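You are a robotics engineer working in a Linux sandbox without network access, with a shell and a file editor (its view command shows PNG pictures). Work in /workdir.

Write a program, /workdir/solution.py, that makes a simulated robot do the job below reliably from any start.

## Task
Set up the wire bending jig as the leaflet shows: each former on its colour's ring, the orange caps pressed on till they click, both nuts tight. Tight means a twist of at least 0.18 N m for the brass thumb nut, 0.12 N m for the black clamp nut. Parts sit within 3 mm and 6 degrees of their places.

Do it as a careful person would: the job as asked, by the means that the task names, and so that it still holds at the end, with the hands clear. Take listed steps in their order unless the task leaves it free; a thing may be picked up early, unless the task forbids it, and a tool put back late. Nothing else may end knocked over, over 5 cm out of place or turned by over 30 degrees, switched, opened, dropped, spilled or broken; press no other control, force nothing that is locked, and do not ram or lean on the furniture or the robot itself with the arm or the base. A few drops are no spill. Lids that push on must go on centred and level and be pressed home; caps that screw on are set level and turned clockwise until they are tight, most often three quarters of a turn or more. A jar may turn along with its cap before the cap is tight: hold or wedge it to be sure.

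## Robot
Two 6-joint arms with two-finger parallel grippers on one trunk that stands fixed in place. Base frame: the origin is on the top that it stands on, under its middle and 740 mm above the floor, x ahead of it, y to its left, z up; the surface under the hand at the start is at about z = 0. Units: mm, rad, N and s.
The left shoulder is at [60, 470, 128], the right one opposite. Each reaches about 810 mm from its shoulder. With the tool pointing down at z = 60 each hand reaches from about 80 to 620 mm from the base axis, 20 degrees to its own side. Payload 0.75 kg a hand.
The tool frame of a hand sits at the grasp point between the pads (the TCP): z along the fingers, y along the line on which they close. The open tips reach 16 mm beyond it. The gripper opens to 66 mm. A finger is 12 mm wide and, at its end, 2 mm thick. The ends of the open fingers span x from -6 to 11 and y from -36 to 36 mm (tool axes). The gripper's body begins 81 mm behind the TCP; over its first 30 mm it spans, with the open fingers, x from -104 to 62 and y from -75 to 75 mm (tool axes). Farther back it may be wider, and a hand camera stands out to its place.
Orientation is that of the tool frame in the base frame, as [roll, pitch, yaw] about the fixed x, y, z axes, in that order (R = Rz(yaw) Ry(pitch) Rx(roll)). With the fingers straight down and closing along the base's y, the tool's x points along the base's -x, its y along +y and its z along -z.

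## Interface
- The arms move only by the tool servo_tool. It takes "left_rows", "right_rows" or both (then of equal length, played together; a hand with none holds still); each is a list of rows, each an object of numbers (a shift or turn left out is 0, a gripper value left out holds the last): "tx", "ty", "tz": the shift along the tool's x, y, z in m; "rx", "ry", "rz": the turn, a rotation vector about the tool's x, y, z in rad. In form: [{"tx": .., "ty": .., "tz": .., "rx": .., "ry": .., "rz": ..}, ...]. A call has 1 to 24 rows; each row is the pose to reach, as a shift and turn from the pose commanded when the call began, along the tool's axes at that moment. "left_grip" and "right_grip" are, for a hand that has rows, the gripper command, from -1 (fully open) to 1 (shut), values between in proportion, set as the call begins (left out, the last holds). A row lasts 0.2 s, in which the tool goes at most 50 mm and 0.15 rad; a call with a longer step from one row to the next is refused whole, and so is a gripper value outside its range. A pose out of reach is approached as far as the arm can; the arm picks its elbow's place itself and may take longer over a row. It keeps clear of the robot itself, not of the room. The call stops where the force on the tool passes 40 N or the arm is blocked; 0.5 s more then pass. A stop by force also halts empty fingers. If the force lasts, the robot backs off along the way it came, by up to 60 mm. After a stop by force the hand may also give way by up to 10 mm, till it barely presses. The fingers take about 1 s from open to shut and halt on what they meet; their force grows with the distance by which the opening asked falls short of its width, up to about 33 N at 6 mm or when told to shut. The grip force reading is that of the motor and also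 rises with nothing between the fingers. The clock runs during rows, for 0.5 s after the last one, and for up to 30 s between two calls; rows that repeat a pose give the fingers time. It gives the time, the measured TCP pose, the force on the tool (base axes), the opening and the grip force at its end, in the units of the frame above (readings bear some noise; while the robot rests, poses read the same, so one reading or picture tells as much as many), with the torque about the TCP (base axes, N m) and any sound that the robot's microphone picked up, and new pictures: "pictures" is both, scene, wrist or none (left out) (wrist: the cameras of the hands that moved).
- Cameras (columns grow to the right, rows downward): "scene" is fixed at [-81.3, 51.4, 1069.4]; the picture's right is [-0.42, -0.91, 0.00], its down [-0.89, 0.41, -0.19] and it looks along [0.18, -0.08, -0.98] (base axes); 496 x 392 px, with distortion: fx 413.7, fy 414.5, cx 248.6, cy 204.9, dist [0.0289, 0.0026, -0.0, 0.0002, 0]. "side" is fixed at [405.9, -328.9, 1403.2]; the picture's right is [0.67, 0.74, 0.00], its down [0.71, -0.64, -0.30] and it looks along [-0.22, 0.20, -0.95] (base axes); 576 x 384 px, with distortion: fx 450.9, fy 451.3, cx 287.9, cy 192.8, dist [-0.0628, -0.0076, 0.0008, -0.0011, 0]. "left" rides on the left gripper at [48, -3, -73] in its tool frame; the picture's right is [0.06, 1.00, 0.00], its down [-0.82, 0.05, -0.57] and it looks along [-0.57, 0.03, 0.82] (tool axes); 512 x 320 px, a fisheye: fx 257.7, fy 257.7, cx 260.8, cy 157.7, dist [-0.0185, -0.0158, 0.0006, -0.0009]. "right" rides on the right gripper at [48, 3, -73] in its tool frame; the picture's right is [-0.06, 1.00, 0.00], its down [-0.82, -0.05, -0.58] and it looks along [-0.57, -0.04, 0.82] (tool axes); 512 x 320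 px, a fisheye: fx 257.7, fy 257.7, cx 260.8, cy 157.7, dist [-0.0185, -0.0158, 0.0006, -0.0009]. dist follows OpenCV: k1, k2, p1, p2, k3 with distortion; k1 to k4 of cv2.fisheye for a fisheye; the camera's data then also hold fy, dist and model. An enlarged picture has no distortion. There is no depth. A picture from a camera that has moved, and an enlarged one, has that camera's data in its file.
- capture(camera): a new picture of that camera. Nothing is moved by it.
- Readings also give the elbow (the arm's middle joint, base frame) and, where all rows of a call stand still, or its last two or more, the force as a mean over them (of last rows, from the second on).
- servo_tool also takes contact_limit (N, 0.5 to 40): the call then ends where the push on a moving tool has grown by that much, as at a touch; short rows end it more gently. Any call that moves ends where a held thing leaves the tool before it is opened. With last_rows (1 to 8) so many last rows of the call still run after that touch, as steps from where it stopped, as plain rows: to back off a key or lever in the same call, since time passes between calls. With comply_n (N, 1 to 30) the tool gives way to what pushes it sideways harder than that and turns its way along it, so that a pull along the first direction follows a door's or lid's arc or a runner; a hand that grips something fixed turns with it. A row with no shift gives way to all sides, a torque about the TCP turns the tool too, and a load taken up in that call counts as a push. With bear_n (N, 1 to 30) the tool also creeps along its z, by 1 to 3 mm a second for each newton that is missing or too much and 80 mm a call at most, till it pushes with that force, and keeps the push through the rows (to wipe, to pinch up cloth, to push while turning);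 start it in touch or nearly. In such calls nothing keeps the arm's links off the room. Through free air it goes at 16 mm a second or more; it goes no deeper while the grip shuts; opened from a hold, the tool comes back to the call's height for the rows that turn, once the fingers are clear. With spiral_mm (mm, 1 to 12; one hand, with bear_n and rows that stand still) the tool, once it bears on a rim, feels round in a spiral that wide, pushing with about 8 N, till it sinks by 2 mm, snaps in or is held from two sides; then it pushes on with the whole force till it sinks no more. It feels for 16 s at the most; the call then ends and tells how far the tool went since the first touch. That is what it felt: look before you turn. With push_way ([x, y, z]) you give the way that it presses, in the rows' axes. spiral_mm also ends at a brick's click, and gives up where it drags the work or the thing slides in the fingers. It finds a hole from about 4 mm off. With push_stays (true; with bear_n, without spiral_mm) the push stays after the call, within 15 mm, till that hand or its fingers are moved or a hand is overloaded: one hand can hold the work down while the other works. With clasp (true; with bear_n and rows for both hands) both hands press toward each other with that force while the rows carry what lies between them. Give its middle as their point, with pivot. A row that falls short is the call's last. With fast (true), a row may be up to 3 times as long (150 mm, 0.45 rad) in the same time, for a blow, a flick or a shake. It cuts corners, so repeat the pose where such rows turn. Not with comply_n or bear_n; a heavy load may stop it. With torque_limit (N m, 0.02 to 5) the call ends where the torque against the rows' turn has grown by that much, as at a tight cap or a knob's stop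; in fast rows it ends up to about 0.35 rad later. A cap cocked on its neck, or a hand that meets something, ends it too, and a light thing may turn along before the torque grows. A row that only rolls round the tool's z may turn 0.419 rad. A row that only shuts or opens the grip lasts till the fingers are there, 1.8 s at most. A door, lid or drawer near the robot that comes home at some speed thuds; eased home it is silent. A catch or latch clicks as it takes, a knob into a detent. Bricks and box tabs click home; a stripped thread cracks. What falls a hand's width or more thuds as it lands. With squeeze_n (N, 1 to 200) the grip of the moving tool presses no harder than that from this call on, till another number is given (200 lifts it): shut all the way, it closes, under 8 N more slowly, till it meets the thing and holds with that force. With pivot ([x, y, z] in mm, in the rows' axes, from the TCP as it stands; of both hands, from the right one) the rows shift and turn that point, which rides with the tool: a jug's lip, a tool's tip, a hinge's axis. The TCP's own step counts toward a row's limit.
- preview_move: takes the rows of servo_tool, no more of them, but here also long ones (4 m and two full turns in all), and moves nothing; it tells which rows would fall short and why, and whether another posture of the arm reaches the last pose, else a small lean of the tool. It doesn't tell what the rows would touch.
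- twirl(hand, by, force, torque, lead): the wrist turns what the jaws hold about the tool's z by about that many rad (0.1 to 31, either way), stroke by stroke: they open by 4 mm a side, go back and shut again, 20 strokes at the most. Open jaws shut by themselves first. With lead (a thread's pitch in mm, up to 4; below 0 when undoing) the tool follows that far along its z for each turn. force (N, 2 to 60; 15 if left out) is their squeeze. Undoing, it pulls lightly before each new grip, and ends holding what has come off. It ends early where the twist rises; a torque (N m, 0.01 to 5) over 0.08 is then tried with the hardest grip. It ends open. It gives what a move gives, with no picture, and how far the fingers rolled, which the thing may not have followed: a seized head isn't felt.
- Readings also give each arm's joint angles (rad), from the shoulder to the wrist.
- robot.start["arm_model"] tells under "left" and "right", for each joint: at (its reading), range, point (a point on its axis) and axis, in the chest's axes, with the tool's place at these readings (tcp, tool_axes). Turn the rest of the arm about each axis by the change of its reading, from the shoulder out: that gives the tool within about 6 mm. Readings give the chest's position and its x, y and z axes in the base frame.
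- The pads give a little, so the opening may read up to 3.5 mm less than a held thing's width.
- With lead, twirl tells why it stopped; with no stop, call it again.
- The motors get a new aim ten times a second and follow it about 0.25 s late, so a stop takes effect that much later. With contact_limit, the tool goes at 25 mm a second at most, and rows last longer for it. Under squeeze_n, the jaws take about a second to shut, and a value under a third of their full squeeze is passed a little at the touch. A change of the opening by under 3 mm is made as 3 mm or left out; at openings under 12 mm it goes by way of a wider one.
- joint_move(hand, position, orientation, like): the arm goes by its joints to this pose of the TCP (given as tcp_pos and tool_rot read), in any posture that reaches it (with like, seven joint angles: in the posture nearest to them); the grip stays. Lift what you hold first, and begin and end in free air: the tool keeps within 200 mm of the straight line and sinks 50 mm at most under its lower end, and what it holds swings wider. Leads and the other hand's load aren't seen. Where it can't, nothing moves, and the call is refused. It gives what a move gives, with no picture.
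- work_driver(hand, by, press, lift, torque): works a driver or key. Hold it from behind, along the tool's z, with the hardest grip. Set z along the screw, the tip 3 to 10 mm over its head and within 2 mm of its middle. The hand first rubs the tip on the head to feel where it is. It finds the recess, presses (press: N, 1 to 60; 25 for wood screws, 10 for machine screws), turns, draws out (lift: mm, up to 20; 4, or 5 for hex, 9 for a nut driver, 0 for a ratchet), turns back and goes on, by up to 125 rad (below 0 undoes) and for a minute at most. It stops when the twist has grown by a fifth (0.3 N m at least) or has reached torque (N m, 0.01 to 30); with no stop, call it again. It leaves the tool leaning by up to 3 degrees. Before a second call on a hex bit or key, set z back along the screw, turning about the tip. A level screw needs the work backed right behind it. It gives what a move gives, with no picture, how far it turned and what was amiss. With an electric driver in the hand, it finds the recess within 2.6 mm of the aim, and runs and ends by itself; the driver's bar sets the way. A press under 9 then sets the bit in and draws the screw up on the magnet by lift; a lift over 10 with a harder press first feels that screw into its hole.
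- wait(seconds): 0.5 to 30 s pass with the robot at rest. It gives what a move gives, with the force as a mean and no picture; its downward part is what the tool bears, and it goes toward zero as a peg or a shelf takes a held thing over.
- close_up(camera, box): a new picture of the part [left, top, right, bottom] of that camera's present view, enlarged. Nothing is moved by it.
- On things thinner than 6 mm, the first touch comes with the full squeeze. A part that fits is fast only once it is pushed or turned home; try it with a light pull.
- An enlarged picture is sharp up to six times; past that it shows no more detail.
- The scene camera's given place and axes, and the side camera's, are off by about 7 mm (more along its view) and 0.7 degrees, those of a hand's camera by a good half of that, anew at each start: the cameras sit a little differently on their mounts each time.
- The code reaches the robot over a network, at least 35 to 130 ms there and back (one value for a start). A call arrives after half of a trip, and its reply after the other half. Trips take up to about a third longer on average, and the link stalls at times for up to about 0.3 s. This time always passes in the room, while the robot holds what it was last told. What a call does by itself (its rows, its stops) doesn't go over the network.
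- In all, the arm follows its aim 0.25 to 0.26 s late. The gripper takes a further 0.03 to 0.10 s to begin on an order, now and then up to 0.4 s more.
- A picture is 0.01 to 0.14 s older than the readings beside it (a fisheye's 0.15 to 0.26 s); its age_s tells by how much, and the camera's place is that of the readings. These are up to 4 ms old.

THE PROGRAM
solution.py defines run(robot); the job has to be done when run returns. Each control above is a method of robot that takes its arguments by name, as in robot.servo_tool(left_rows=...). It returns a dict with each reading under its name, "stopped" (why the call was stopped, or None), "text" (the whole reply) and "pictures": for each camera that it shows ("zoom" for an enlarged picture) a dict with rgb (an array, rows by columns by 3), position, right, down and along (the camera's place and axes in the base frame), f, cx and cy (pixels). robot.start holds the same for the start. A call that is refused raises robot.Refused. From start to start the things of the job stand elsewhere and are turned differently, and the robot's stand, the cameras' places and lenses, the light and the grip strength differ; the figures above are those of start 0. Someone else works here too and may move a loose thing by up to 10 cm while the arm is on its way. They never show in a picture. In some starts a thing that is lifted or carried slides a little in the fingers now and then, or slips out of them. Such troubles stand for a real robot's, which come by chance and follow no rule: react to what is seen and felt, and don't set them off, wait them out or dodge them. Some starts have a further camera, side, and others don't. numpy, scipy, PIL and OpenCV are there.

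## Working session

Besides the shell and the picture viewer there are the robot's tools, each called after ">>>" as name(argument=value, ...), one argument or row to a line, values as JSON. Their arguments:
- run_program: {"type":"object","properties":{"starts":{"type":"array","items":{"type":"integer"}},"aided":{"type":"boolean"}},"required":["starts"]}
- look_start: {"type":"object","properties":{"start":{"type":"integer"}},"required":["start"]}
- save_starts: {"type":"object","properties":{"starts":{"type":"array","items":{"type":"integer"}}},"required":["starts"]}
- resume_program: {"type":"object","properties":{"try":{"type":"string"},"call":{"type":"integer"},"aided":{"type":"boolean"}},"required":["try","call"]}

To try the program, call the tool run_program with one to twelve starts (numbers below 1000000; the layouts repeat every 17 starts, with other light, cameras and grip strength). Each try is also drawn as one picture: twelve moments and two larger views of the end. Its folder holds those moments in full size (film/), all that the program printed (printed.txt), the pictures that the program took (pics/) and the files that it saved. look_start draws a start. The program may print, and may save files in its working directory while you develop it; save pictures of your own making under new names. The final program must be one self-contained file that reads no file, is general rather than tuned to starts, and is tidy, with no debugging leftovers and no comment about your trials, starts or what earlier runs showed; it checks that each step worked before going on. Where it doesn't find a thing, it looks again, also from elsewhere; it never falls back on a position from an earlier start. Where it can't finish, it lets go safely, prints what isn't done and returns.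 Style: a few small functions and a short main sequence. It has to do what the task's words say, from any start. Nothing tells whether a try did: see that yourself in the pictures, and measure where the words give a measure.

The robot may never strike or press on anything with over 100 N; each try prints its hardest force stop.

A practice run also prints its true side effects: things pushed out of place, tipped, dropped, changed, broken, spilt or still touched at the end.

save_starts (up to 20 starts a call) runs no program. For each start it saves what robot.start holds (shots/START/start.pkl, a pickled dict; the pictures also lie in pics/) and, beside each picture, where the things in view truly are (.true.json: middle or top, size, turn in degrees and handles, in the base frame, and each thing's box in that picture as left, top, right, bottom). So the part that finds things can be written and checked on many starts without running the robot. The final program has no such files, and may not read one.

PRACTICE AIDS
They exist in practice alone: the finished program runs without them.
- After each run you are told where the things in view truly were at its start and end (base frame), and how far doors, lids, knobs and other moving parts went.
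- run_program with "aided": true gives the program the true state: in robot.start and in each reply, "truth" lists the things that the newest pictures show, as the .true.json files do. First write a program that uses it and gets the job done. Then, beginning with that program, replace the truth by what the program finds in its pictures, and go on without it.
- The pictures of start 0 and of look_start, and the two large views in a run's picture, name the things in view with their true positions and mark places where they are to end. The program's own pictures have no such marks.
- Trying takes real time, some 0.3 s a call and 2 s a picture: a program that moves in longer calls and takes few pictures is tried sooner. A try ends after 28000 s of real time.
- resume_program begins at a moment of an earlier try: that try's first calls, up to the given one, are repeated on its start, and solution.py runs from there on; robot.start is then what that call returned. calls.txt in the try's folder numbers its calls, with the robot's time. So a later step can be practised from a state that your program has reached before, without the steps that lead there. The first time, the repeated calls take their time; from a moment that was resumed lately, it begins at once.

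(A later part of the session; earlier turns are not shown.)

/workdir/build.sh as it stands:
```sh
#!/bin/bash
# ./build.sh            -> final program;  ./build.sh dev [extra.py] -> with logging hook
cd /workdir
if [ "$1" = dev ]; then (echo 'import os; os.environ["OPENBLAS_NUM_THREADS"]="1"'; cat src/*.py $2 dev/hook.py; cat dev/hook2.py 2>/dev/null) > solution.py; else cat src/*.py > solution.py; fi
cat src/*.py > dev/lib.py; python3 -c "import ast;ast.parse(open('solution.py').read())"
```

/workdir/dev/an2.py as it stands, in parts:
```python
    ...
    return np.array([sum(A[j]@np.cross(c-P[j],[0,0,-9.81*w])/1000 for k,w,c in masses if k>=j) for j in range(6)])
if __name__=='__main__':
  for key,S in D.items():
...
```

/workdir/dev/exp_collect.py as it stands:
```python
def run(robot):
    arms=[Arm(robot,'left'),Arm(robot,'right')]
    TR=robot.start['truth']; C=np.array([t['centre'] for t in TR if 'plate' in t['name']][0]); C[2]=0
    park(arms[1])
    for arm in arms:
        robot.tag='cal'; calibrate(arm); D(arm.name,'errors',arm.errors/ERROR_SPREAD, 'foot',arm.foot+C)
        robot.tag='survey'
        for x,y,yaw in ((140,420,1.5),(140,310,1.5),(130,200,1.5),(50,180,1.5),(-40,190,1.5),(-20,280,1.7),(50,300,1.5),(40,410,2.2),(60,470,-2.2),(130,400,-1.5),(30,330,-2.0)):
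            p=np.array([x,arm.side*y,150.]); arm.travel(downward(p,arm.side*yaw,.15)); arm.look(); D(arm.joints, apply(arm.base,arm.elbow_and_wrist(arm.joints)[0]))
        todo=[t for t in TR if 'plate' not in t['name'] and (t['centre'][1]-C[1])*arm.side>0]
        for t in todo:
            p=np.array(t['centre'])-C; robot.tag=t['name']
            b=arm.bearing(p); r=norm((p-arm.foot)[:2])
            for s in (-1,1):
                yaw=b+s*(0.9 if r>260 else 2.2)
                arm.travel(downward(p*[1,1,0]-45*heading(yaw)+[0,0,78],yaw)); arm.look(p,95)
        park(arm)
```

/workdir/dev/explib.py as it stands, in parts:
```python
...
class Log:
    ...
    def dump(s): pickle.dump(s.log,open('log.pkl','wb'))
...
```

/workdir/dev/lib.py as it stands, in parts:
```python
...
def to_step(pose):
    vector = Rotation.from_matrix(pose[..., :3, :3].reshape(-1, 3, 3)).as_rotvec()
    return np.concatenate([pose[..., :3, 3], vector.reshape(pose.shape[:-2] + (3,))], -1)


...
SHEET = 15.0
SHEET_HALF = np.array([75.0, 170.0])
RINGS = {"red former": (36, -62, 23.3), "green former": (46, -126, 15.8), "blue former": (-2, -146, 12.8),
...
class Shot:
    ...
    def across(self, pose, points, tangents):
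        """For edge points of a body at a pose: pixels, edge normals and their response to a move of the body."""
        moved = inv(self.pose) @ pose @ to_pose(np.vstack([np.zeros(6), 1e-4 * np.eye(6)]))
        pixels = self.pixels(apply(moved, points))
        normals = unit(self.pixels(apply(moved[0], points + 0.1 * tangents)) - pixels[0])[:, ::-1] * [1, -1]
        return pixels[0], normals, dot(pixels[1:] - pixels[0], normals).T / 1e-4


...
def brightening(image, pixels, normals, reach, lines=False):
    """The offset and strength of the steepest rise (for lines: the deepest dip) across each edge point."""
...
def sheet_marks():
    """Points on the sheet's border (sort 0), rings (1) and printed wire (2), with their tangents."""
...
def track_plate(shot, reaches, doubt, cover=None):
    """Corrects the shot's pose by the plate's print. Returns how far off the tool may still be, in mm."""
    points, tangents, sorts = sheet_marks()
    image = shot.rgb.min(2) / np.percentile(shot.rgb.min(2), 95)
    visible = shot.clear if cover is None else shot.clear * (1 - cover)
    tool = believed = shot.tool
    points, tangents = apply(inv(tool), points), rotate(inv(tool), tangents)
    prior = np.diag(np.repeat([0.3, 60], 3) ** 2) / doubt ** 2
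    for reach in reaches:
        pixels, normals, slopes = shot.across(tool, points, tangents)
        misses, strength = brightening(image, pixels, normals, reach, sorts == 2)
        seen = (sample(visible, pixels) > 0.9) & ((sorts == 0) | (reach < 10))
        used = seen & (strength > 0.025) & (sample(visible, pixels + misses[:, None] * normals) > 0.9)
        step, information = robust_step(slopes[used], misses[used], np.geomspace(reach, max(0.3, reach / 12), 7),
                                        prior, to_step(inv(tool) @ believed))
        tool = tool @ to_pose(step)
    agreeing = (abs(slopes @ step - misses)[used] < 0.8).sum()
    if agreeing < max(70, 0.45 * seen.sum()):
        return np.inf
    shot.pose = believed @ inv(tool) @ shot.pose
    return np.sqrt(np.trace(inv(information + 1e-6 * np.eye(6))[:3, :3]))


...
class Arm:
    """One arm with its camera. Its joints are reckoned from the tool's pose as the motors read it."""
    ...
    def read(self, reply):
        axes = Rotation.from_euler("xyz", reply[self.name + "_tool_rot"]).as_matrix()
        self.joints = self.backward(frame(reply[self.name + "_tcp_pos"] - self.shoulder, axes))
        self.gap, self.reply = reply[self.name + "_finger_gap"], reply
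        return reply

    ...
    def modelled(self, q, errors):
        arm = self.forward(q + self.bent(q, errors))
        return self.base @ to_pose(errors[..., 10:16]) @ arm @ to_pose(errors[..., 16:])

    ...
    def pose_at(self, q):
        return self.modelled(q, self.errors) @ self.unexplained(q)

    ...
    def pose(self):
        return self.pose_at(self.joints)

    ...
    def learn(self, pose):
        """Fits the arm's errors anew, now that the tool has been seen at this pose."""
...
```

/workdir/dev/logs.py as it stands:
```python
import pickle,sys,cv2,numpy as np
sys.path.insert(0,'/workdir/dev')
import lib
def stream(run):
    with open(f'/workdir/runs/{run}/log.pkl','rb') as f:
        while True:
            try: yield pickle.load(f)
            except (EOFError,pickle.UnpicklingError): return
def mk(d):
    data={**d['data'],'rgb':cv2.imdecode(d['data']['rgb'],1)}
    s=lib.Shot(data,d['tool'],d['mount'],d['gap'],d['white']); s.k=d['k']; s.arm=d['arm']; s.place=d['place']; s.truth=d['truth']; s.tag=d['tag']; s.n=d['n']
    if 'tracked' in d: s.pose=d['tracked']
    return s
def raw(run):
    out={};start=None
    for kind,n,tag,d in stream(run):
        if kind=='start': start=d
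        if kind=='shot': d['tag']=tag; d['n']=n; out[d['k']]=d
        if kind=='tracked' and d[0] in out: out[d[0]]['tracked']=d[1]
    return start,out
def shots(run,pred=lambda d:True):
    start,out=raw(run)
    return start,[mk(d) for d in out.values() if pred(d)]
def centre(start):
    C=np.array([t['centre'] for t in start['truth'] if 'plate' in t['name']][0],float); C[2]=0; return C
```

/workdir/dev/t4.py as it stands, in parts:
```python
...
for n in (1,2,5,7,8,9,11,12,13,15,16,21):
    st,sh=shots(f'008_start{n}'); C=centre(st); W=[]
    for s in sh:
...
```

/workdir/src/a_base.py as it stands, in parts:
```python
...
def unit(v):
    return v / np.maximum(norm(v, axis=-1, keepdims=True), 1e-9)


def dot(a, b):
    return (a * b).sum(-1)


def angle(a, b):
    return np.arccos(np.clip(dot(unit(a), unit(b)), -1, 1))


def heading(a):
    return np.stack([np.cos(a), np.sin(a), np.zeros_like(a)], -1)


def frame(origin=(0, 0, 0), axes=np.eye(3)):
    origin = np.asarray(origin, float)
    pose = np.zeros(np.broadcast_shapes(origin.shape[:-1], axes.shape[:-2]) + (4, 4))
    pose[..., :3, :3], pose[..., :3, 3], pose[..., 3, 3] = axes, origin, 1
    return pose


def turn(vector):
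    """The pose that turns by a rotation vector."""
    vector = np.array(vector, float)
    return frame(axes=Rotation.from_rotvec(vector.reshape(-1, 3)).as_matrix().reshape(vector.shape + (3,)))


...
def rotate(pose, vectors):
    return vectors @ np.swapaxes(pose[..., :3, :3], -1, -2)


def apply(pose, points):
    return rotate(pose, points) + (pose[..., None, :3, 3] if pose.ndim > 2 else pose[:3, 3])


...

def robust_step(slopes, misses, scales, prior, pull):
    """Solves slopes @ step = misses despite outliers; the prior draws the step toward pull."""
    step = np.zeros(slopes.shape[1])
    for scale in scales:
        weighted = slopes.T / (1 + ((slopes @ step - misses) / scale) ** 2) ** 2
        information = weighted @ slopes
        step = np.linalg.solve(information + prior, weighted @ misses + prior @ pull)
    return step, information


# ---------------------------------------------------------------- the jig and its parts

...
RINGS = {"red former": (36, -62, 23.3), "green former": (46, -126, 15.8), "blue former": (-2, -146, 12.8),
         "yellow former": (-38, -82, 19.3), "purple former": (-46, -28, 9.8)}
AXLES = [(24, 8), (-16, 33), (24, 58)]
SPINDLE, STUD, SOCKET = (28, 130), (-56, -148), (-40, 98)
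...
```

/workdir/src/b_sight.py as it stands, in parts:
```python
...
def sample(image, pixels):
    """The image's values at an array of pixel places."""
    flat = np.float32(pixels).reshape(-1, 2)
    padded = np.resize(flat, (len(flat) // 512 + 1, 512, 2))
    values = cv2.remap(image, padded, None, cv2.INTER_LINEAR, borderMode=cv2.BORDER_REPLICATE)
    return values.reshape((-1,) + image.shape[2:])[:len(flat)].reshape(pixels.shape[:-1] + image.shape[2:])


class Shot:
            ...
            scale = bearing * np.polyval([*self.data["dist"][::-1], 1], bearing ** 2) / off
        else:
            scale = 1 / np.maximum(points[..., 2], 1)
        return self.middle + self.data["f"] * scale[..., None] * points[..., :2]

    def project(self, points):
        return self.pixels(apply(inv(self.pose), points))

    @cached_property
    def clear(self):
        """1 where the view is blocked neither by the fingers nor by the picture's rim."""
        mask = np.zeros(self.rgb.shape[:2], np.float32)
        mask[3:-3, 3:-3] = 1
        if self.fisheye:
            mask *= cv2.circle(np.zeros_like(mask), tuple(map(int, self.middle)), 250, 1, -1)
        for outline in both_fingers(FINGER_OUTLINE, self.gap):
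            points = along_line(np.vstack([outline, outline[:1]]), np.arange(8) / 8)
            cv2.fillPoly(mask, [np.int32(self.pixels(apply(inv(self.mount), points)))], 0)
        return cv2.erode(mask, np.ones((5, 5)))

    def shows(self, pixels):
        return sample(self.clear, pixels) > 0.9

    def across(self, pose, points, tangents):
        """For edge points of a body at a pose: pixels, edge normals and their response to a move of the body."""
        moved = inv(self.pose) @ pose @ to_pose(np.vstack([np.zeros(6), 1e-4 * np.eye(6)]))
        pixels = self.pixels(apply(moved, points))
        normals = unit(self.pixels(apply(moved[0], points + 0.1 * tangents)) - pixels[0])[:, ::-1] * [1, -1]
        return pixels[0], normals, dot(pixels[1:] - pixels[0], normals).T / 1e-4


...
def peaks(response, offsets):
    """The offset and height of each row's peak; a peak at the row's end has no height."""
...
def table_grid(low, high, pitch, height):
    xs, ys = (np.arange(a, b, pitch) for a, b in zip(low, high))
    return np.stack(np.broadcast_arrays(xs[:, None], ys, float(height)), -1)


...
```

```bash
cd /workdir && python3 - <<'E'
s=open('src/a_base.py').read()
old=s[s.index('def robust_step'):s.index('# ---------------------------------------------------------------- the jig')]
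new='''def robust_step(slopes, misses, scales, prior, pull, weights=1.0):
    """Solves slopes @ step = misses despite outliers; the prior draws the step toward pull."""
    step = np.zeros((slopes.shape[-1], 1))
    for scale in scales:
        trust = weights / (1 + (((slopes @ step)[..., 0] - misses) / scale) ** 2) ** 2
        weighted = np.swapaxes(slopes * trust[..., None], -1, -2)
        information = weighted @ slopes
        step = np.linalg.solve(information + prior, weighted @ misses[..., None] + prior @ pull[..., None])
    return step[..., 0], information


'''
s=s.replace(old,new); open('src/a_base.py','w').write(s)
s=open('src/b_sight.py').read()
s=s.replace('''    def shows(self, pixels):''','''    @cached_property
    def smooth(self):
        return cv2.GaussianBlur(self.rgb, (0, 0), 0.6 if self.fisheye else 1.0)

    @cached_property
    def hsv(self):
        hue, saturation, value = cv2.split(cv2.cvtColor(self.smooth, cv2.COLOR_RGB2HSV))
        return (hue + 40) % 360 - 40, saturation * value / (value + 0.05), value

    def likeness(self, colour):
        """From 0 to 1, how well each pixel lies in these ranges of hue, saturation and value."""
        return np.prod([np.clip(0.5 + np.minimum(channel - low, high - channel) / blur, 0, 1)
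                        for channel, (low, high), blur in zip(self.hsv, colour, (8, 0.1, 0.2))], 0)

    def shows(self, pixels):''')
open('src/b_sight.py','w').write(s)
E
cat > src/c_parts.py <<'E'

# ---------------------------------------------------------------- finding parts

SMOOTH, CREASE, HOLE, OUTLINE = range(4)
EDGE_WORTH = np.array([0, 0.4, 1.0, 1.0])
ANY, GREY = (-99, 999), (-1, 0.14)
TABLE_COLOUR, WOOD_COLOUR = ((115, 180), (0.12, 0.4), ANY), ((27, 55), (0.15, 0.5), (0.3, 2))


def ring(radius, z, first, second, out, sort, count):
    """Edge points round the axis. The two faces' normals and the way out are given as (outward, upward)."""
    return [(radius * way + z * Z, np.cross(Z, way), *(r * way + up * Z for r, up in (first, second, out)), sort)
            for way in heading(np.arange(count) * 2 * np.pi / count)]


def turned(profile, holes):
    """The edges of a round part, from its profile of (radius, z) going up, and its holes' rims."""
    corners = np.array([(0, profile[0][1]), *profile, (0, profile[-1][1])], float)
    normals = unit(np.diff(corners, axis=0))[:, ::-1] * [1, -1]
    edges = [edge for r, z in holes for edge in ring(r, z, (0, z), (0, z), (-1, 0), HOLE, 16)]
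    for (r, z), below, above in zip(profile, normals, normals[1:]):
        if np.linalg.det([below, above]) > 0:
            edges += ring(r, z, below, above, below + above, CREASE if below @ above < 0.5 else SMOOTH, 32)
    ways = heading(np.arange(33) * np.pi / 16)
    for (r, low), (r_next, high) in zip(profile, profile[1:]):
        if r == r_next == corners[:, 0].max():
            edges += [(r * unit(a + b) + z * Z, Z, a, b, a + b, SMOOTH)
                      for a, b in zip(ways, ways[1:]) for z in np.arange(low + 2.5, high - 2, 0.25 * r)]
    return [np.array(column) for column in zip(*edges)]


def slotted(half):
    """The edges of a block with a slot in its top."""
    edges = []
    for (a, b, along), s, t in product(((X, Y, Z), (Y, Z, X), (Z, X, Y)), (1, -1), (1, -1)):
        edges += [((s * a + t * b + f * along) * half, along, s * a, t * b, s * a + t * b, CREASE)
                  for f in np.linspace(-0.8, 0.8, 2 * round(along @ half / 4))]
    for s, t, f in product((1, -1), (1, -1), np.linspace(0.2, 0.85, 4)):
        edges.append((s * X + (t * Y + f * Z) * half, Z, t * Y, t * Y, -s * X, HOLE))
        edges.append((s * X + (t * f * Y + Z) * half, Y, Z, Z, -s * X, HOLE))
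    return [np.array(column) for column in zip(*edges)]


@dataclass(eq=False)
class Kind:
    """A sort of part. Its frame lies in its middle, with z pointing up once it is in place."""
    name: str
    side: int
    colour: tuple
    edges: list
    seats: list
    level: float = 0.0

    @cached_property
    def half(self):
        return self.edges[0].max(0)


def former(colour, radius, hue, saturation):
    return Kind(colour + " former", -1, (hue, (saturation, 2), ANY),
                turned([(radius, -10), (radius, 10)], [(3.3, 10), (3.3, -10)]), [RINGS[colour + " former"][:2]])


CLAMP_NUT = Kind("black clamp nut", -1, (ANY, GREY, (-1, 0.4)), turned([(7, -6), (7, -3), (12, -3), (12, 6)], [(3.2, 6), (3.2, -6)]), [STUD], 6)
GUIDE = Kind("slotted wire guide", -1, CLAMP_NUT.colour, slotted(np.array([13, 7, 16])), [SOCKET])
ROLLER = Kind("steel roller", 1, (ANY, GREY, ANY), turned([(12.5, -7), (12.5, 7)], [(5.3, 7), (5.3, -7)]), AXLES)
CAP = Kind("orange axle cap", 1, ((12, 37), (0.6, 2), ANY), turned([(9, -7.5), (9, 4.5), (5, 7.5)], [(3, -7.5)]), AXLES, 15)
FORMERS = [former("purple", 9, (250, 295), 0.25), former("blue", 12, (210, 246), 0.3), former("green", 15, (118, 155), 0.37),
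           former("yellow", 18.5, (43, 66), 0.45), former("red", 22.5, (-12, 13), 0.35)]
SPOOL = Kind("gold wire spool", 1, (ANY, GREY, (0.45, 2)), turned([(26, -15), (26, -12), (22, -12), (22, 12), (26, 12), (26, 15)], [(4.5, 15), (4.5, -15)]), [SPINDLE])
DISC = Kind("brown brake disc", 1, ((10, 29), (0.25, 0.64), ANY), turned([(16.5, -5), (16.5, 5)], [(4.4, 5), (4.4, -5)]), [SPINDLE], 30)
THUMB_NUT = Kind("brass thumb nut", 1, ((31, 75), (0.48, 2), ANY), turned([(8.5, -7.5), (8.5, -3.5), (14.6, -3.5), (14.6, 7.5)], [(4.2, 7.5), (4.2, -7.5)]), [SPINDLE], 40)
KINDS = [CLAMP_NUT, GUIDE, ROLLER, CAP, *FORMERS, SPOOL, DISC, THUMB_NUT]


def seek_edges(kind, shot, image, poses, reach):
    """For each pose and edge point: its response to a move, how far off its edge is seen, how clearly, and its worth."""
    points, tangents, first, second, outs, sorts = kind.edges
    sight = apply(inv(poses), shot.pose[None, :3, 3]) - points
    facing, also = dot(sight, first) > 0, dot(sight, second) > 0
    sorts = np.where(facing != also, OUTLINE, sorts * facing)
    which, edge = np.nonzero(sorts)
    normals = unit(np.cross(sight[which, edge], tangents[edge]))
    normals *= np.sign(dot(normals, outs[edge]))[:, None]
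    levers, normals = rotate(poses[which], np.stack([points[edge], normals], 1)).swapaxes(0, 1)
    pixels, beside = shot.project(poses[which, :3, 3] + levers + np.array([0 * normals, normals]))
    offsets = np.linspace(-1.35, 1.35, 23) * reach
    values = sample(image, pixels[:, None] + offsets[:, None] * (beside - pixels)[:, None])
    inner, outer, within, beyond = values[:, 1:-3, :3], values[:, 3:-1, :3], values[:, :-4, 3], values[:, 4:, 3]
    change = (outer - inner) / ((outer + inner) @ np.float32([0.015] * 3) + 0.02)[..., None]
    sort, grey, rise = sorts[which, edge, None], kind.colour[1] == GREY, change @ np.float32([1 / 3] * 3)
    contrast = np.where(sort == HOLE, np.maximum(-rise, 0), abs(change) @ np.float32([1 / 3] * 3))
    fitting = within * np.where(sort == OUTLINE, 1 - (0.15 if grey else 0.7) * beyond, np.where(sort == CREASE, beyond, 1))
    found = np.zeros(sorts.shape + (9,))
    found[which, edge] = np.c_[normals, np.cross(levers, normals), np.transpose(peaks(fitting * contrast / (1 + contrast), offsets[2:-2])),
                               EDGE_WORTH[sort[:, 0]] * shot.shows(pixels)]
    return found


def fit(kind, shots, poses, stages, spread, slack):
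    """Draws guessed poses onto a part's edges, keeping fewer at each stage. Returns the poses and scores, best first.

    A guess may be off by spread (three shifts, three turns), and each picture by slack against the others.
    """
    images = [np.dstack([shot.smooth, shot.likeness(kind.colour) * shot.clear]) for shot in shots]
    prior = np.diag(np.r_[spread, [slack] * 3 * len(shots)] ** -2.0)
    moved = np.zeros((len(poses), len(prior)))
    for reach, keep in stages:
        shifts = moved[:, 6:].reshape(len(poses), -1, 3).swapaxes(0, 1)
        found = np.stack([seek_edges(kind, shot, image, frame(shift) @ poses, reach)
                          for shot, image, shift in zip(shots, images, shifts)], 1)
        own = (np.eye(len(shots))[:, None, :, None] * found[..., None, :3]).reshape(found.shape[:3] + (-1,))
        found = np.concatenate([found[..., 6:], found[..., :6], own], -1).reshape(len(poses), -1, 3 + len(prior))
        found = np.take_along_axis(found, np.argsort(-found[..., 2:3], 1)[:, :(found[..., 2] > 0).sum(1).max() + 1], 1)
        misses, clearness, worth, slopes = found[..., 0], found[..., 1], found[..., 2], found[..., 3:]
        step, _ = robust_step(slopes, misses, reach * np.array([1.5, 0.8, 0.5, 0.35]), prior, -moved, worth * (clearness * 3 / reach) ** 2)
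        near = np.exp(-((dot(slopes, step[:, None]) - misses) / (0.3 * reach)) ** 2)
        scores = dot(worth, clearness * near) / (worth.sum(1) + 5)
        poses = frame(poses[:, :3, 3] + step[:, :3], (turn(step[:, 3:6]) @ poses)[:, :3, :3])
        best = np.argsort(-scores)[:keep]
        poses, scores, moved = poses[best], scores[best], (moved + step)[best]
    return poses, scores


def depth(kind, poses):
    """How far the part reaches down from its middle."""
    return -(poses[..., 2, :3] @ kind.edges[0].T).min(-1)


def resting(kind, place, tilts):
    """Guesses of how a part may lie at a place."""
    leans = [tilt * way for tilt in np.radians(tilts) for way in heading(np.arange(0, 6.2, 0.55 / max(np.sin(tilt), 0.01)))]
    spins = np.arange(0, np.pi, np.pi / 6 if kind is GUIDE else np.pi)
    poses = (turn(leans)[:, None] @ turn(np.outer(spins, Z))).reshape(-1, 4, 4)
    return frame([place[0], place[1], 4] + depth(kind, poses)[:, None] * Z) @ poses


def from_above(shots, images, grid):
    """The pictures laid onto a level grid and averaged, the steeper views counting for more."""
    total, weights = 0, 1e-9
    for shot, image in zip(shots, images):
        pixels = shot.project(grid)
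        weight = shot.shows(pixels) * unit(shot.pose[:3, 3] - grid)[..., 2] ** 6
        total, weights = total + weight * sample(image, pixels), weights + weight
    return total / weights, weights > 0.02


def likely_places(kind, shots, low, high, count):
    """Where a patch of the part's colour and size shows; for a roller, where its dark hole does."""
    grid = table_grid(low, high, 2.5, 19 if kind is ROLLER else 5 + 1.4 * kind.half[2])
    if kind.colour[1] == GREY:
        images = [np.log(shot.smooth.min(2) + 0.1) if kind is SPOOL else -np.log(shot.hsv[2] + 0.1) for shot in shots]
    else:
        images = [shot.likeness(kind.colour) for shot in shots]
    view, seen = from_above(shots, images, grid)
    size = (5 if kind is ROLLER else kind.half[0]) / 2.5
    patch, around = (cv2.GaussianBlur(view * seen, (0, 0), k * size) / (cv2.GaussianBlur(1.0 * seen, (0, 0), k * size) + 1e-6) for k in (0.5, 1.0))
    salience = (patch - around) * seen
    tops = (salience == ndimage.maximum_filter(salience, 9)) & (salience > 0.04)
    return grid[tops][np.argsort(-salience[tops])[:count]], np.sort(salience[tops])[::-1]

E
./build.sh dev dev/exp_collect.py
cat > dev/t5.py <<'E'
from logs import *; from lib import *; from show import grid
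import time,sys
cv2.setNumThreads(1)
np.set_printoptions(precision=1,suppress=True,linewidth=200)
K={k.name:k for k in KINDS}
def draw(kind,s,pose,R=None,txt='',size=256):
    P,T,A,B,O,so=kind.edges; sight=apply(inv(pose),s.pose[:3,3])-P; a=dot(sight,A)>0;b=dot(sight,B)>0; so=np.where(a!=b,3,so*a)
    c=s.project(pose[:3,3]); R=R or norm(kind.half)*1.15*s.data['f']/norm(pose[:3,3]-s.pose[:3,3]); f=size/2/R
    im=cv2.warpAffine(np.uint8(255*(s.data['rgb']/255)**.75),np.array([[f,0,size/2-f*c[0]],[0,f,size/2-f*c[1]]]),(size,size))
    for p,k in zip((s.project(apply(pose,P))-c)*f+size/2,so):
        if k: cv2.circle(im,tuple(np.int32(p*8)),9,[(0,0,0),(0,255,255),(255,0,255),(255,255,255)][k],-1,cv2.LINE_AA,3)
    cv2.putText(im,txt,(2,12),0,.42,(255,255,0),1); return im
if __name__=='__main__':
  ims=[]; out=[]
  for n in (1,2,5,7,8,9,11,12,13,15,16,21):
    st,sh=shots(f'008_start{n}',lambda d:d['tag'] not in('cal','survey')); C=centre(st)
    for a,b in zip(sh[::2],sh[1::2]):
        t=min(b.truth,key=lambda t:norm(t['centre']-C-a.place)); k=K[a.tag]
        moved=norm(t['centre']-C-a.place)>3
        t0=time.time(); P,S=fit(k,[a,b],resting(k,a.place+[2,-2,0],range(0,181,30)),((8,40),(6,24),(4,16),(2.5,10),(1.5,6),(1.2,4)),[10,10,10,1,1,1],.7); dt=time.time()-t0
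        tilt=np.degrees(angle(P[0][:3,2],Z)); e=P[0][:3,3]-a.place; tt=t.get('tilt',0)
        out.append((n,a.k,a.tag,P[0],S[0],tilt,tt,moved,e,dt))
        if moved or abs(tilt-tt)>5 or norm(e)>6:
            print(n,a.k,a.tag,'MOVED'*int(moved),e,round(tilt),tt,round(S[0],2))
            if not moved: ims+=[draw(k,s,P[0],txt=f'{n} {s.k}',size=192) for s in (a,b)]
  for k in K:
    o=[x for x in out if x[2]==k and not x[7]]
    if o: print(f'{k:20}',np.percentile([x[4] for x in o],[0,50,100])*100,'tilt err',np.percentile([abs(x[5]-x[6]) for x in o],[50,90]),np.mean([x[8] for x in o],0),np.std([x[8] for x in o],0),round(np.mean([x[9] for x in o]),2))
  pickle.dump(out,open('fits.pkl','wb'))
  if ims: grid(ims[:40],8)
E
cd dev; OPENBLAS_NUM_THREADS=1 python3 t5.py
```

```text
1 23 gold wire spool MOVED [ 0.9 -0.3  5.1] 132 0 0.06
1 29 steel roller  [-0.7 -0.5 -0.9] 149 29 0.34
1 31 steel roller  [ 0.2 -0.7  0.3] 179 0 0.42
1 35 orange axle cap  [ 1.2  0.1 -0.4] 7 0 0.38
1 39 orange axle cap  [-0.6 -0.9 -2.2] 10 0 0.29
1 63 red former  [-2.1  3.2 -1. ] 160 20 0.51
1 67 green former  [-1.5  6.  -2.8] 154 26 0.4
1 71 purple former  [-2.3  6.  -1.1] 179 0 0.45
1 73 slotted wire guide  [-1.3  6.1 -2.9] 3 0 0.25
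2 25 brown brake disc  [-0.3 -0.8 -0.2] 179 0 0.28
2 29 steel roller  [-0.6  0.6 -0. ] 179 0 0.42
2 31 steel roller  [-0.5  0.7  0.1] 179 0 0.43
2 35 orange axle cap  [-0.7  0.1 -1.6] 11 0 0.34
2 37 orange axle cap  [ 0.   0.4 -1.7] 11 0 0.31
2 39 orange axle cap  [-0.5  0.3 -1.4] 10 0 0.36
2 65 yellow former  [-1.6  5.6 -1.2] 179 0 0.47
2 67 green former  [-1.6  8.1 -2.3] 179 0 0.38
2 69 blue former  [-1.4  6.7 -1.6] 179 0 0.44
2 71 purple former  [-0.9  7.8 -2.4] 88 90 0.21
5 23 gold wire spool  [-0.9  0.7  2.2] 164 16 0.46
5 25 brown brake disc  [-0.6  0.1  1.2] 179 0 0.54
5 29 steel roller  [-0.2  0.  -0.1] 179 0 0.41
5 35 orange axle cap  [-1.1 -0.5 -2.3] 13 0 0.27
5 39 orange axle cap  [ 0.3 -0.2 -2.1] 13 0 0.3
5 65 yellow former  [-1.6  4.2 -1.4] 179 0 0.46
5 67 green former  [-2.2  7.7 -0.8] 179 0 0.42
5 71 purple former  [-1.5  5.9 -0.9] 89 90 0.23
7 25 brown brake disc  [ 0.4 -0.4  3.6] 179 0 0.4
7 35 orange axle cap MOVED [ 2.  -2.  -6.5] 0 0 0.0
7 39 orange axle cap  [ 0.3 -1.3 -1.8] 12 0 0.29
7 65 yellow former  [-2.6  5.4 -0.8] 162 18 0.51
7 67 green former  [-2.1  6.5 -2.1] 26 26 0.38
7 71 purple former  [-0.8  6.6 -1.8] 0 0 0.39
8 23 gold wire spool  [ 0.2 -0.4  3.8] 179 0 0.35
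8 25 brown brake disc  [ 0.5 -0.7  2.9] 179 0 0.5
8 29 steel roller  [ 0.8 -1.1  0.6] 178 0 0.44
8 35 orange axle cap  [ 0.7 -0.9 -0.9] 15 0 0.27
8 37 orange axle cap  [ 1.4 -1.3  0.5] 10 0 0.32
8 39 orange axle cap  [ 0.7 -0.1 -1.5] 16 0 0.24
8 63 red former  [-1.4  2.  -0.4] 161 19 0.53
8 67 green former  [-1.4  3.8 -1.1] 156 24 0.43
8 71 purple former  [-0.9  3.4 -0.7] 180 0 0.45
9 29 steel roller  [-0.2 -0.1 -0.7] 179 0 0.47
9 35 orange axle cap  [-1.7 -0.6 -2.6] 81 90 0.27
9 37 orange axle cap  [ 0.3  0.1 -1.3] 10 0 0.29
9 39 orange axle cap  [ 0.3 -0.6 -1. ] 13 0 0.32
9 63 red former  [-2.2  2.8 -0.7] 180 0 0.54
9 65 yellow former  [-2.6  5.8 -2.1] 179 0 0.58
9 67 green former  [-0.9  5.6 -1.8] 178 0 0.31
9 73 slotted wire guide  [-0.2  6.9 -4.3] 88 90 0.27
11 23 gold wire spool  [-0.2 -0.4  1.6] 180 0 0.28
11 29 steel roller  [-0.2  0.7  0.7] 151 29 0.4
11 31 steel roller  [0.6 0.3 0.5] 179 0 0.45
11 35 orange axle cap  [-1.3 -0.1 -2.4] 11 0 0.31
11 39 orange axle cap  [ 0.2 -0.2 -2.2] 11 0 0.3
11 63 red former  [-1.7  2.1 -1.1] 179 0 0.5
11 65 yellow former  [-1.1  5.2 -1.1] 179 0 0.54
11 67 green former  [-2.6  5.  -0.9] 179 0 0.41
11 69 blue former  [-2.   3.6  0.3] 180 0 0.43
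11 71 purple former  [-2.1  2.2  0.6] 180 0 0.45
11 73 slotted wire guide  [-0.5  3.2  3.3] 123 90 0.21
12 25 brown brake disc  [-0.2 -0.   1. ] 179 0 0.53
12 27 steel roller  [-0.2  0.2 -0.4] 179 0 0.44
12 39 orange axle cap  [-0.5 -0.6 -2.2] 9 0 0.36
12 66 yellow former  [-3.1  5.3 -1. ] 179 0 0.5
12 68 green former  [-2.2  2.4 -0.3] 179 0 0.34
12 70 blue former  [-2.3  1.1  0.7] 180 0 0.44
12 72 purple former  [-2.4  3.3  0.4] 180 0 0.38
13 23 gold wire spool MOVED [ 2.1 -7.4 17.7] 55 0 0.01
13 25 brown brake disc  [ 0.5 -0.5  2.5] 154 26 0.49
13 37 orange axle cap  [-0.2 -0.3  1.3] 16 0 0.28
13 63 red former  [-2.6  4.4 -1.1] 179 0 0.47
13 65 yellow former  [-2.4  6.9 -1.5] 180 0 0.54
13 67 green former  [-3.   8.1 -3. ] 153 27 0.39
13 69 blue former  [-2.2  7.2 -2.8] 152 27 0.48
13 71 purple former  [-2.8  5.6 -0.7] 1 0 0.43
13 73 slotted wire guide  [-0.2  8.5 -3.3] 2 0 0.29
15 25 brown brake disc  [-0.5  0.7  1.4] 179 0 0.55
15 29 steel roller MOVED [13.1 -4.   2.4] 117 0 0.04
15 35 orange axle cap  [-0.8 -1.1 -1.6] 13 0 0.3
15 37 orange axle cap  [-0.3 -0.6 -1.2] 9 0 0.31
15 39 orange axle cap  [ 0.4  0.3 -2. ] 10 0 0.39
15 63 red former  [-2.3  5.9 -1.3] 158 20 0.48
15 65 yellow former  [-1.5  8.1 -1.8] 1 0 0.52
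15 67 green former  [-1.5  8.9 -2.2] 1 0 0.4
15 71 purple former  [-1.8  4.4 -0.3] 180 0 0.44
16 25 brown brake disc  [-0.7  0.2  1.1] 179 0 0.57
16 27 steel roller  [-0.6  0.1 -0.3] 148 32 0.37
16 63 red former  [-1.2  3.  -0.9] 161 18 0.55
16 65 yellow former  [ 0.3  4.3 -1.3] 158 21 0.6
16 69 blue former  [-1.5  6.7 -1.7] 179 0 0.52
16 71 purple former  [-0.1  3.9 -0.8] 179 0 0.46
21 23 gold wire spool  [-1.4  1.2  2.1] 166 14 0.46
21 25 brown brake disc  [-1.2  1.5  0.9] 179 0 0.55
21 29 steel roller  [-0.6  1.4 -0.1] 179 0 0.45
21 35 orange axle cap  [-0.7  0.1 -1.6] 11 0 0.34
21 67 green former  [-1.2  5.1 -2.8] 147 32 0.42
slotted wire guide   [21.1 26.9 41.7] tilt err [2.1 3.1] [-1.   3.8 -1.2] [0.8 2.3 1.8] 0.16
steel roller         [34.4 43.3 51.1] tilt err [  1.6 179.2] [ 0.1 -0.   0.1] [0.7 0.7 0.8] 0.08
orange axle cap      [24.3 31.6 42.2] tilt err [ 9.7 13.4] [-0.  -0.2 -1.8] [0.8 0.7 0.9] 0.07
purple former        [20.8 43.6 49.5] tilt err [ 90.3 179.7] [-1.6  4.9 -0.8] [0.8 1.6 0.8] 0.08
blue former          [41.3 47.1 52. ] tilt err [  0.6 179.6] [-1.2  3.6 -0.4] [0.7 2.2 1.1] 0.08
green former         [31.1 40.3 45.2] tilt err [129.9 179.1] [-1.7  6.  -1.8] [0.6 1.8 0.9] 0.08
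yellow former        [45.7 52.9 60.2] tilt err [161.4 179.4] [-1.6  5.1 -1.3] [0.9 1.4 0.3] 0.08
red former           [43.3 50.  55. ] tilt err [139.  179.1] [-1.9  3.7 -1.1] [0.4 1.1 0.4] 0.08
gold wire spool      [27.9 42.8 46.4] tilt err [  1. 179.] [-0.6  0.4  2.2] [0.6 0.5 0.7] 0.1
brown brake disc     [28.  50.9 56.8] tilt err [178.7 179.2] [-0.2  0.1  1.6] [0.5 0.6 1. ] 0.07
brass thumb nut      [29.9 38.6 41.9] tilt err [0.7 1.1] [ 0.2  0.1 -0.3] [0.7 0.5 1.1] 0.09
```

```bash
cd /workdir/dev && cat > t6.py <<'E'
from logs import *; from lib import *
np.set_printoptions(precision=2,suppress=True,linewidth=200)
P,T,S=sheet_marks(); N=np.cross(T,Z)
cols=[];names=[]
for nm,o in (('+x',X),('-x',-X),('+y',Y),('-y',-Y)):
    cols.append((S==0)*(N@o>.9)*1.); names.append(nm)
for k,(x,y,r) in RINGS.items():
    d=P-[x,y,SHEET]; m=(S==1)&(abs(norm(d,axis=1)-r)<2.2)
    for nm,v in (('x',N@X),('y',N@Y),('r',dot(N,unit(d))),('w',1)): cols.append(m*v); names.append(k[:3]+nm)
cols+= [(S==2)*(N@X),(S==2)*(N@Y)]; names+=['wx','wy']
G=np.array(cols).T; names+=['f','cx','cy','k1','ringz','asp']
for arm in ('left','right'):
  H=0;g=0
  for n in (1,2,5,7,8,9,11,12,13,15,16,21):
    st,sh=shots(f'008_start{n}',lambda d:d['tag']=='cal' and d['place'] is None and d['arm']==arm)
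    for s in sh:
        px,nr,J=s.across(np.eye(4),P,T); im=s.rgb.min(2)/np.percentile(s.rgb.min(2),95)
        e,w=brightening(im,px,nr,2,S==2); ok=s.shows(px)&(w>.025)&(abs(e)<1.2)
        d=px-s.middle; rr=norm(d,axis=1)/257
        A=np.c_[G*dot(J[:,:3],N)[:,None],dot(d,nr)/100,nr,dot(d,nr)*rr**2/100,J[:,2]*(S>0),d[:,1]*nr[:,1]/100][ok]; J=J[ok]; e=e[ok]
        if len(e)<50: continue
        A=A-J@np.linalg.lstsq(J,A,rcond=None)[0]; H=H+A.T@A; g=g+A.T@e
  x=np.linalg.solve(H+np.eye(len(g))*.3,g); sd=np.sqrt(np.diag(inv(H+np.eye(len(g))*.3)))*.3
  print(arm,' '.join(f'{a}={b:.2f}({c:.2f})' for a,b,c in zip(names,x,sd)))
print({k:v for k,v in s.data.items() if k!='rgb'})
E
python3 t6.py
```

```text
left +x=0.49(0.19) -x=0.32(0.19) +y=0.19(0.20) -y=0.33(0.20) redx=0.07(0.19) redy=-0.16(0.19) redr=-0.06(0.01) redw=-0.24(0.01) grex=0.04(0.19) grey=0.08(0.20) grer=-0.30(0.01) grew=-0.66(0.01) blux=-0.13(0.19) bluy=0.38(0.20) blur=-0.38(0.01) bluw=-0.27(0.01) yelx=-0.14(0.19) yely=0.12(0.19) yelr=-0.04(0.01) yelw=-0.53(0.01) purx=-0.01(0.19) pury=-0.12(0.19) purr=-0.14(0.01) purw=-0.08(0.01) wx=0.07(0.19) wy=-0.14(0.19) f=-0.19(0.04) cx=0.39(0.10) cy=1.14(0.09) k1=0.09(0.03) ringz=-0.04(0.02) asp=-0.02(0.01)
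right +x=0.54(0.19) -x=0.91(0.19) +y=1.45(0.20) -y=0.32(0.20) redx=-0.06(0.19) redy=-0.38(0.19) redr=-0.15(0.01) redw=-0.01(0.00) grex=-0.09(0.19) grey=-0.01(0.19) grer=-0.09(0.01) grew=-0.05(0.00) blux=0.01(0.19) bluy=0.16(0.20) blur=-0.17(0.01) bluw=0.10(0.00) yelx=0.17(0.19) yely=0.00(0.19) yelr=-0.03(0.01) yelw=-0.21(0.00) purx=0.28(0.19) pury=-0.22(0.19) purr=-0.16(0.01) purw=-0.02(0.01) wx=-0.01(0.19) wy=-0.68(0.20) f=-0.33(0.03) cx=-1.31(0.09) cy=0.34(0.09) k1=-0.28(0.02) ringz=0.81(0.01) asp=-0.17(0.01)
{'position': array([ 371.4, -388.2,  198.8]), 'right': array([-1.  , -0.08,  0.04]), 'down': array([-0.04,  0.77,  0.64]), 'along': array([-0.08,  0.64, -0.77]), 'f': 257.7, 'cx': 260.8, 'cy': 157.7, 'fy': 257.7, 'dist': array([-0.02, -0.02,  0.  , -0.  ]), 'model': 'fisheye', 'age_s': 0.178}
```

```bash
cd /workdir/dev && cat > t7.py <<'E'
from logs import *; from lib import *; import lib,os
np.set_printoptions(precision=2,suppress=True,linewidth=200)
fits=pickle.load(open('fits.pkl','rb'))
class R: start=pickle.load(open('../shots/0/start.pkl','rb'))
def load():
  data=[]
  for n in (1,2,5,7,8,9,11,12,13,15,16,21):
    run=f'008_start{n}'; st,rw=raw(run); C=centre(st); rep={k:d[2] for kind,k,tag,d in stream(run) if kind=='call'}
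    for nm in ('left','right'):
        a=Arm(R,nm)
        def q(d):
            k=d['n']
            while nm+'_tcp_pos' not in rep[k]: k-=1
            a.read(rep[k]); return a.joints
        mine=[d for d in rw.values() if d['arm']==nm]; mount=mine[-1]['mount']
        views=[(q(d),mk(d)) for d in mine if 'tracked' in d]
        if len(views)>9: views=views[1:]
        tests=[[(q(rw[k]),apply(inv(rw[k]['tool']),f[3][:3,3]),rw[k]['place']) for k in (f[1],f[1]+1)] for f in fits if f[0]==n and not f[7] and rw[f[1]]['arm']==nm and ('former' in f[2] or 'roller' in f[2] or 'brass' in f[2])]
        data.append((nm,C,mount,views,tests))
  return data
data=load()
def ev(label,use,retrack=False):
  for arm in ('left','right'):
    E=[];F=[];RS=[]
    for nm,C,mount,views,tests in data:
        if nm!=arm: continue
        a=Arm(R,nm); a.base=frame(a.shoulder-C)
        for i in use:
            q,s=views[i]
            if retrack: track_plate(s,(3,2,2),10)
            a.joints=q; a.learn(s.pose@inv(mount))
        RS.append([(views[i][1].pose@inv(mount))[:3,3]-a.modelled(views[i][0],a.errors)[:3,3] for i in range(9)])
        E+=[np.mean([apply(a.pose_at(q),p)-t for q,p,t in T],0) for T in tests]; F.append(a.foot+C)
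    print(label,arm,np.mean(E,0),np.std(E,0),'foot',np.mean(F,0),np.std(F,0)); print('    ',np.mean(RS,0).round(1).tolist())
ev('all',range(9)); ev('near',range(1,7)); ev('near',(1,3,4,5))
P,T,S=sheet_marks(); P[S==0]+=.4*np.cross(T,Z)[S==0]
ev('b+.4',range(9),True); ev('near',range(1,7))
E
python3 t7.py
```

```text
all left [ 0.1   0.02 -0.01] [0.67 0.67 0.91] foot [ 59.71 469.5  124.62] [4.12 2.29 1.16]
     [[-0.1, 0.4, -0.5], [-0.1, -0.3, 0.5], [-0.4, 0.3, -0.3], [0.1, 0.0, 0.3], [-0.1, 0.2, 0.2], [0.6, 0.3, 0.2], [-0.0, 0.3, -0.4], [0.7, -0.8, -0.4], [-0.7, -0.8, 0.3]]
all right [-1.63  4.65 -1.1 ] [0.74 1.89 0.88] foot [  64.78 -466.75  127.93] [5.5  2.39 1.26]
     [[-1.3, -0.6, -0.1], [-0.3, 0.1, 0.3], [-0.2, 0.5, -0.3], [0.4, -0.0, 1.0], [0.2, -0.3, 0.7], [0.5, -0.5, 0.3], [-0.4, -0.9, -1.5], [0.7, 0.9, 0.4], [-0.3, 0.7, -1.7]]
near left [0.55 1.06 0.36] [0.74 0.97 0.85] foot [ 58.34 470.67 125.96] [4.63 2.65 1.36]
     [[0.1, -0.0, -0.6], [0.0, -0.2, 0.4], [-0.4, 0.2, -0.3], [0.2, -0.1, 0.1], [0.1, 0.2, 0.1], [0.2, -0.2, 0.2], [-0.1, 0.0, -0.5], [0.4, -1.3, -0.9], [-1.2, -2.0, 0.1]]
near right [-0.76  1.86  1.67] [0.73 1.34 0.87] foot [  61.83 -467.75  128.2 ] [5.33 2.56 0.72]
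     [[-1.0, -0.7, 0.5], [-0.2, 0.1, 0.3], [-0.4, 0.3, -0.1], [0.5, 0.2, 0.1], [0.2, -0.0, 0.5], [0.2, -0.1, 0.1], [-0.3, -0.7, -2.0], [1.2, 1.4, -1.9], [-0.3, 2.6, -4.4]]
near left [0.17 0.02 0.  ] [0.61 0.56 0.77] foot [ 61.15 469.46 126.04] [4.41 2.2  1.01]
     [[-0.3, 1.3, -1.6], [-0.1, 0.0, 0.1], [-0.5, 0.6, -1.1], [-0.0, -0.0, 0.0], [0.0, 0.0, 0.0], [0.1, -0.0, -0.1], [-0.1, -0.2, -1.0], [0.3, -1.0, -0.3], [-1.0, -1.0, 0.4]]
near right [-1.1   0.03  1.92] [0.95 0.98 0.93] foot [  59.51 -468.72  128.17] [5.62 2.76 1.07]
     [[-0.9, 0.1, -0.5], [-0.2, 0.2, 0.0], [-0.2, 0.7, -0.8], [0.0, 0.0, 0.0], [0.2, -0.1, 0.2], [-0.0, -0.1, -0.3], [-0.2, -0.3, -2.5], [1.0, 1.8, -2.8], [-0.6, 4.0, -5.0]]
b+.4 left [-0.04  0.42  0.95] [0.55 0.73 0.74] foot [ 59.18 469.73 126.57] [4.02 2.19 0.97]
     [[0.1, 0.2, -0.3], [0.0, -0.1, 0.2], [-0.4, 0.3, -0.4], [-0.2, -0.0, 0.2], [-0.4, 0.2, 0.1], [0.7, 0.1, 0.2], [0.2, 0.2, -0.0], [0.4, -0.4, -0.2], [-0.3, -0.8, -0.1]]
b+.4 right [-1.47  3.2  -0.1 ] [0.79 1.5  0.78] foot [  63.04 -467.89  127.97] [5.38 2.44 1.19]
     [[-0.7, -0.2, -0.1], [0.0, 0.0, 0.3], [-0.3, 0.4, -0.2], [0.3, -0.2, 0.9], [0.0, -0.2, 0.4], [0.7, -0.4, 0.3], [-0.5, -0.5, -1.0], [0.4, 0.4, 0.5], [-0.1, 0.6, -1.6]]
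near left [0.39 1.82 1.64] [0.59 1.02 0.87] foot [ 57.21 471.38 127.82] [4.52 2.47 1.16]
     [[0.6, -0.8, 0.1], [0.2, -0.0, 0.2], [-0.4, 0.1, -0.3], [-0.2, -0.1, 0.1], [-0.2, 0.2, -0.0], [0.3, -0.2, 0.2], [0.2, -0.0, -0.2], [0.0, -0.8, -1.3], [-1.0, -2.2, -0.8]]
near right [-0.91  1.03  2.21] [0.74 0.96 0.8 ] foot [  60.75 -468.35  128.1 ] [5.26 2.62 0.65]
     [[-0.6, -0.3, 0.4], [0.0, 0.0, 0.3], [-0.5, 0.2, -0.1], [0.3, -0.0, 0.2], [0.1, 0.0, 0.3], [0.5, -0.0, 0.2], [-0.4, -0.4, -1.4], [1.1, 0.8, -1.2], [0.1, 2.0, -3.8]]
```

```bash
cd /workdir && python3 - <<'E'
s=open('src/b_sight.py').read()
s=s.replace("""                                        prior, to_step(inv(tool) @ believed))""","""                                        prior, to_step(inv(tool) @ believed), nearness[used])""")
s=s.replace("""    tool = believed = shot.tool
""","""    tool = believed = shot.tool
    nearness = np.minimum(170 / norm(points - shot.pose[:3, 3], axis=1), 1) ** np.where(sorts == 0, 5, 1)
""")
open('src/b_sight.py','w').write(s)
s=open('src/a_base.py').read()
s=s.replace("[75.0, 170.0]","[75.3, 170.3]").replace("23.3)","23.2)").replace("15.8)","15.7)").replace("12.8)","12.7)").replace("19.3)","19.2)").replace("9.8)}","9.7)}")
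open('src/a_base.py','w').write(s)
s=open('dev/t7.py').read()
s=s[:s.index("ev('all'")]+"ev('all',range(9),True); ev('near',range(1,7)); ev('near',(0,1,2,3,4,5))\n"
open('dev/t7.py','w').write(s)
E
./build.sh dev dev/exp_collect.py; cd dev; python3 t7.py; python3 -c "
from logs import *; from show import grid
from lib import *
st,sh=shots('008_start9',lambda d:d['tag']=='cal' and d['place'] is None and d['arm']=='right')
grid([cv2.resize(s.data['rgb'],None,fx=1.5,fy=1.5,interpolation=cv2.INTER_CUBIC) for s in (sh[1],sh[4],sh[6],sh[7])],2)"
```

```text
all left [-0.42  0.4   0.57] [0.41 0.7  0.9 ] foot [ 59.16 469.37 126.5 ] [4.36 2.23 1.16]
     [[0.1, 0.1, -0.1], [0.0, -0.2, 0.2], [-0.7, 0.5, -0.4], [-0.0, -0.1, 0.2], [-0.4, 0.2, 0.1], [0.6, 0.2, 0.2], [0.3, 0.1, 0.0], [0.6, -0.3, -0.1], [-0.6, -0.4, -0.1]]
all right [-1.61  0.98  1.04] [0.88 0.84 0.91] foot [  60.69 -467.98  127.55] [5.28 2.73 0.95]
     [[0.2, -0.1, 0.4], [-0.1, 0.0, 0.0], [-0.4, 0.5, -0.3], [0.1, -0.1, 0.3], [-0.1, -0.1, 0.1], [0.1, -0.1, 0.1], [0.1, 0.1, 0.0], [0.3, 0.1, -0.3], [-0.2, -0.2, -0.3]]
near left [0.91 2.   1.66] [0.75 1.2  0.96] foot [ 57.16 472.11 128.03] [4.69 2.75 1.48]
     [[0.9, -1.4, 0.2], [0.3, -0.2, 0.3], [-0.6, 0.2, -0.3], [-0.0, -0.0, 0.1], [-0.1, 0.2, -0.0], [0.3, -0.2, 0.2], [0.1, -0.1, -0.1], [-0.2, -0.6, -1.4], [-2.0, -1.9, -1.2]]
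near right [-0.52  1.01  2.18] [0.9  1.07 0.89] foot [  61.54 -468.83  128.1 ] [5.51 3.12 0.84]
     [[0.5, -0.6, 0.8], [0.0, 0.0, 0.2], [-0.4, 0.3, -0.2], [0.2, -0.2, -0.0], [0.0, 0.0, 0.2], [0.2, -0.1, 0.1], [-0.1, -0.1, -0.2], [-0.1, -0.2, -1.2], [-0.9, -0.5, -1.5]]
near left [-0.52  0.84  1.09] [1.37 1.1  1.33] foot [ 58.03 469.83 127.58] [4.45 2.58 1.31]
     [[0.2, -0.1, 0.1], [0.1, -0.1, 0.2], [-0.7, 0.4, -0.4], [0.1, -0.1, -0.0], [-0.2, 0.1, -0.0], [0.4, -0.1, 0.1], [0.4, -0.1, -0.2], [0.6, -0.6, -0.7], [-0.6, -1.2, -0.4]]
near right [-1.13  0.69  1.85] [1.45 1.06 1.17] foot [  60.75 -468.63  127.94] [5.6  3.21 1.17]
     [[0.2, -0.2, 0.3], [-0.1, 0.1, 0.0], [-0.4, 0.5, -0.4], [0.1, -0.2, 0.1], [-0.0, -0.0, 0.0], [0.2, -0.1, -0.0], [0.0, -0.0, -0.3], [0.1, -0.1, -1.1], [-0.6, -0.2, -1.2]]
```

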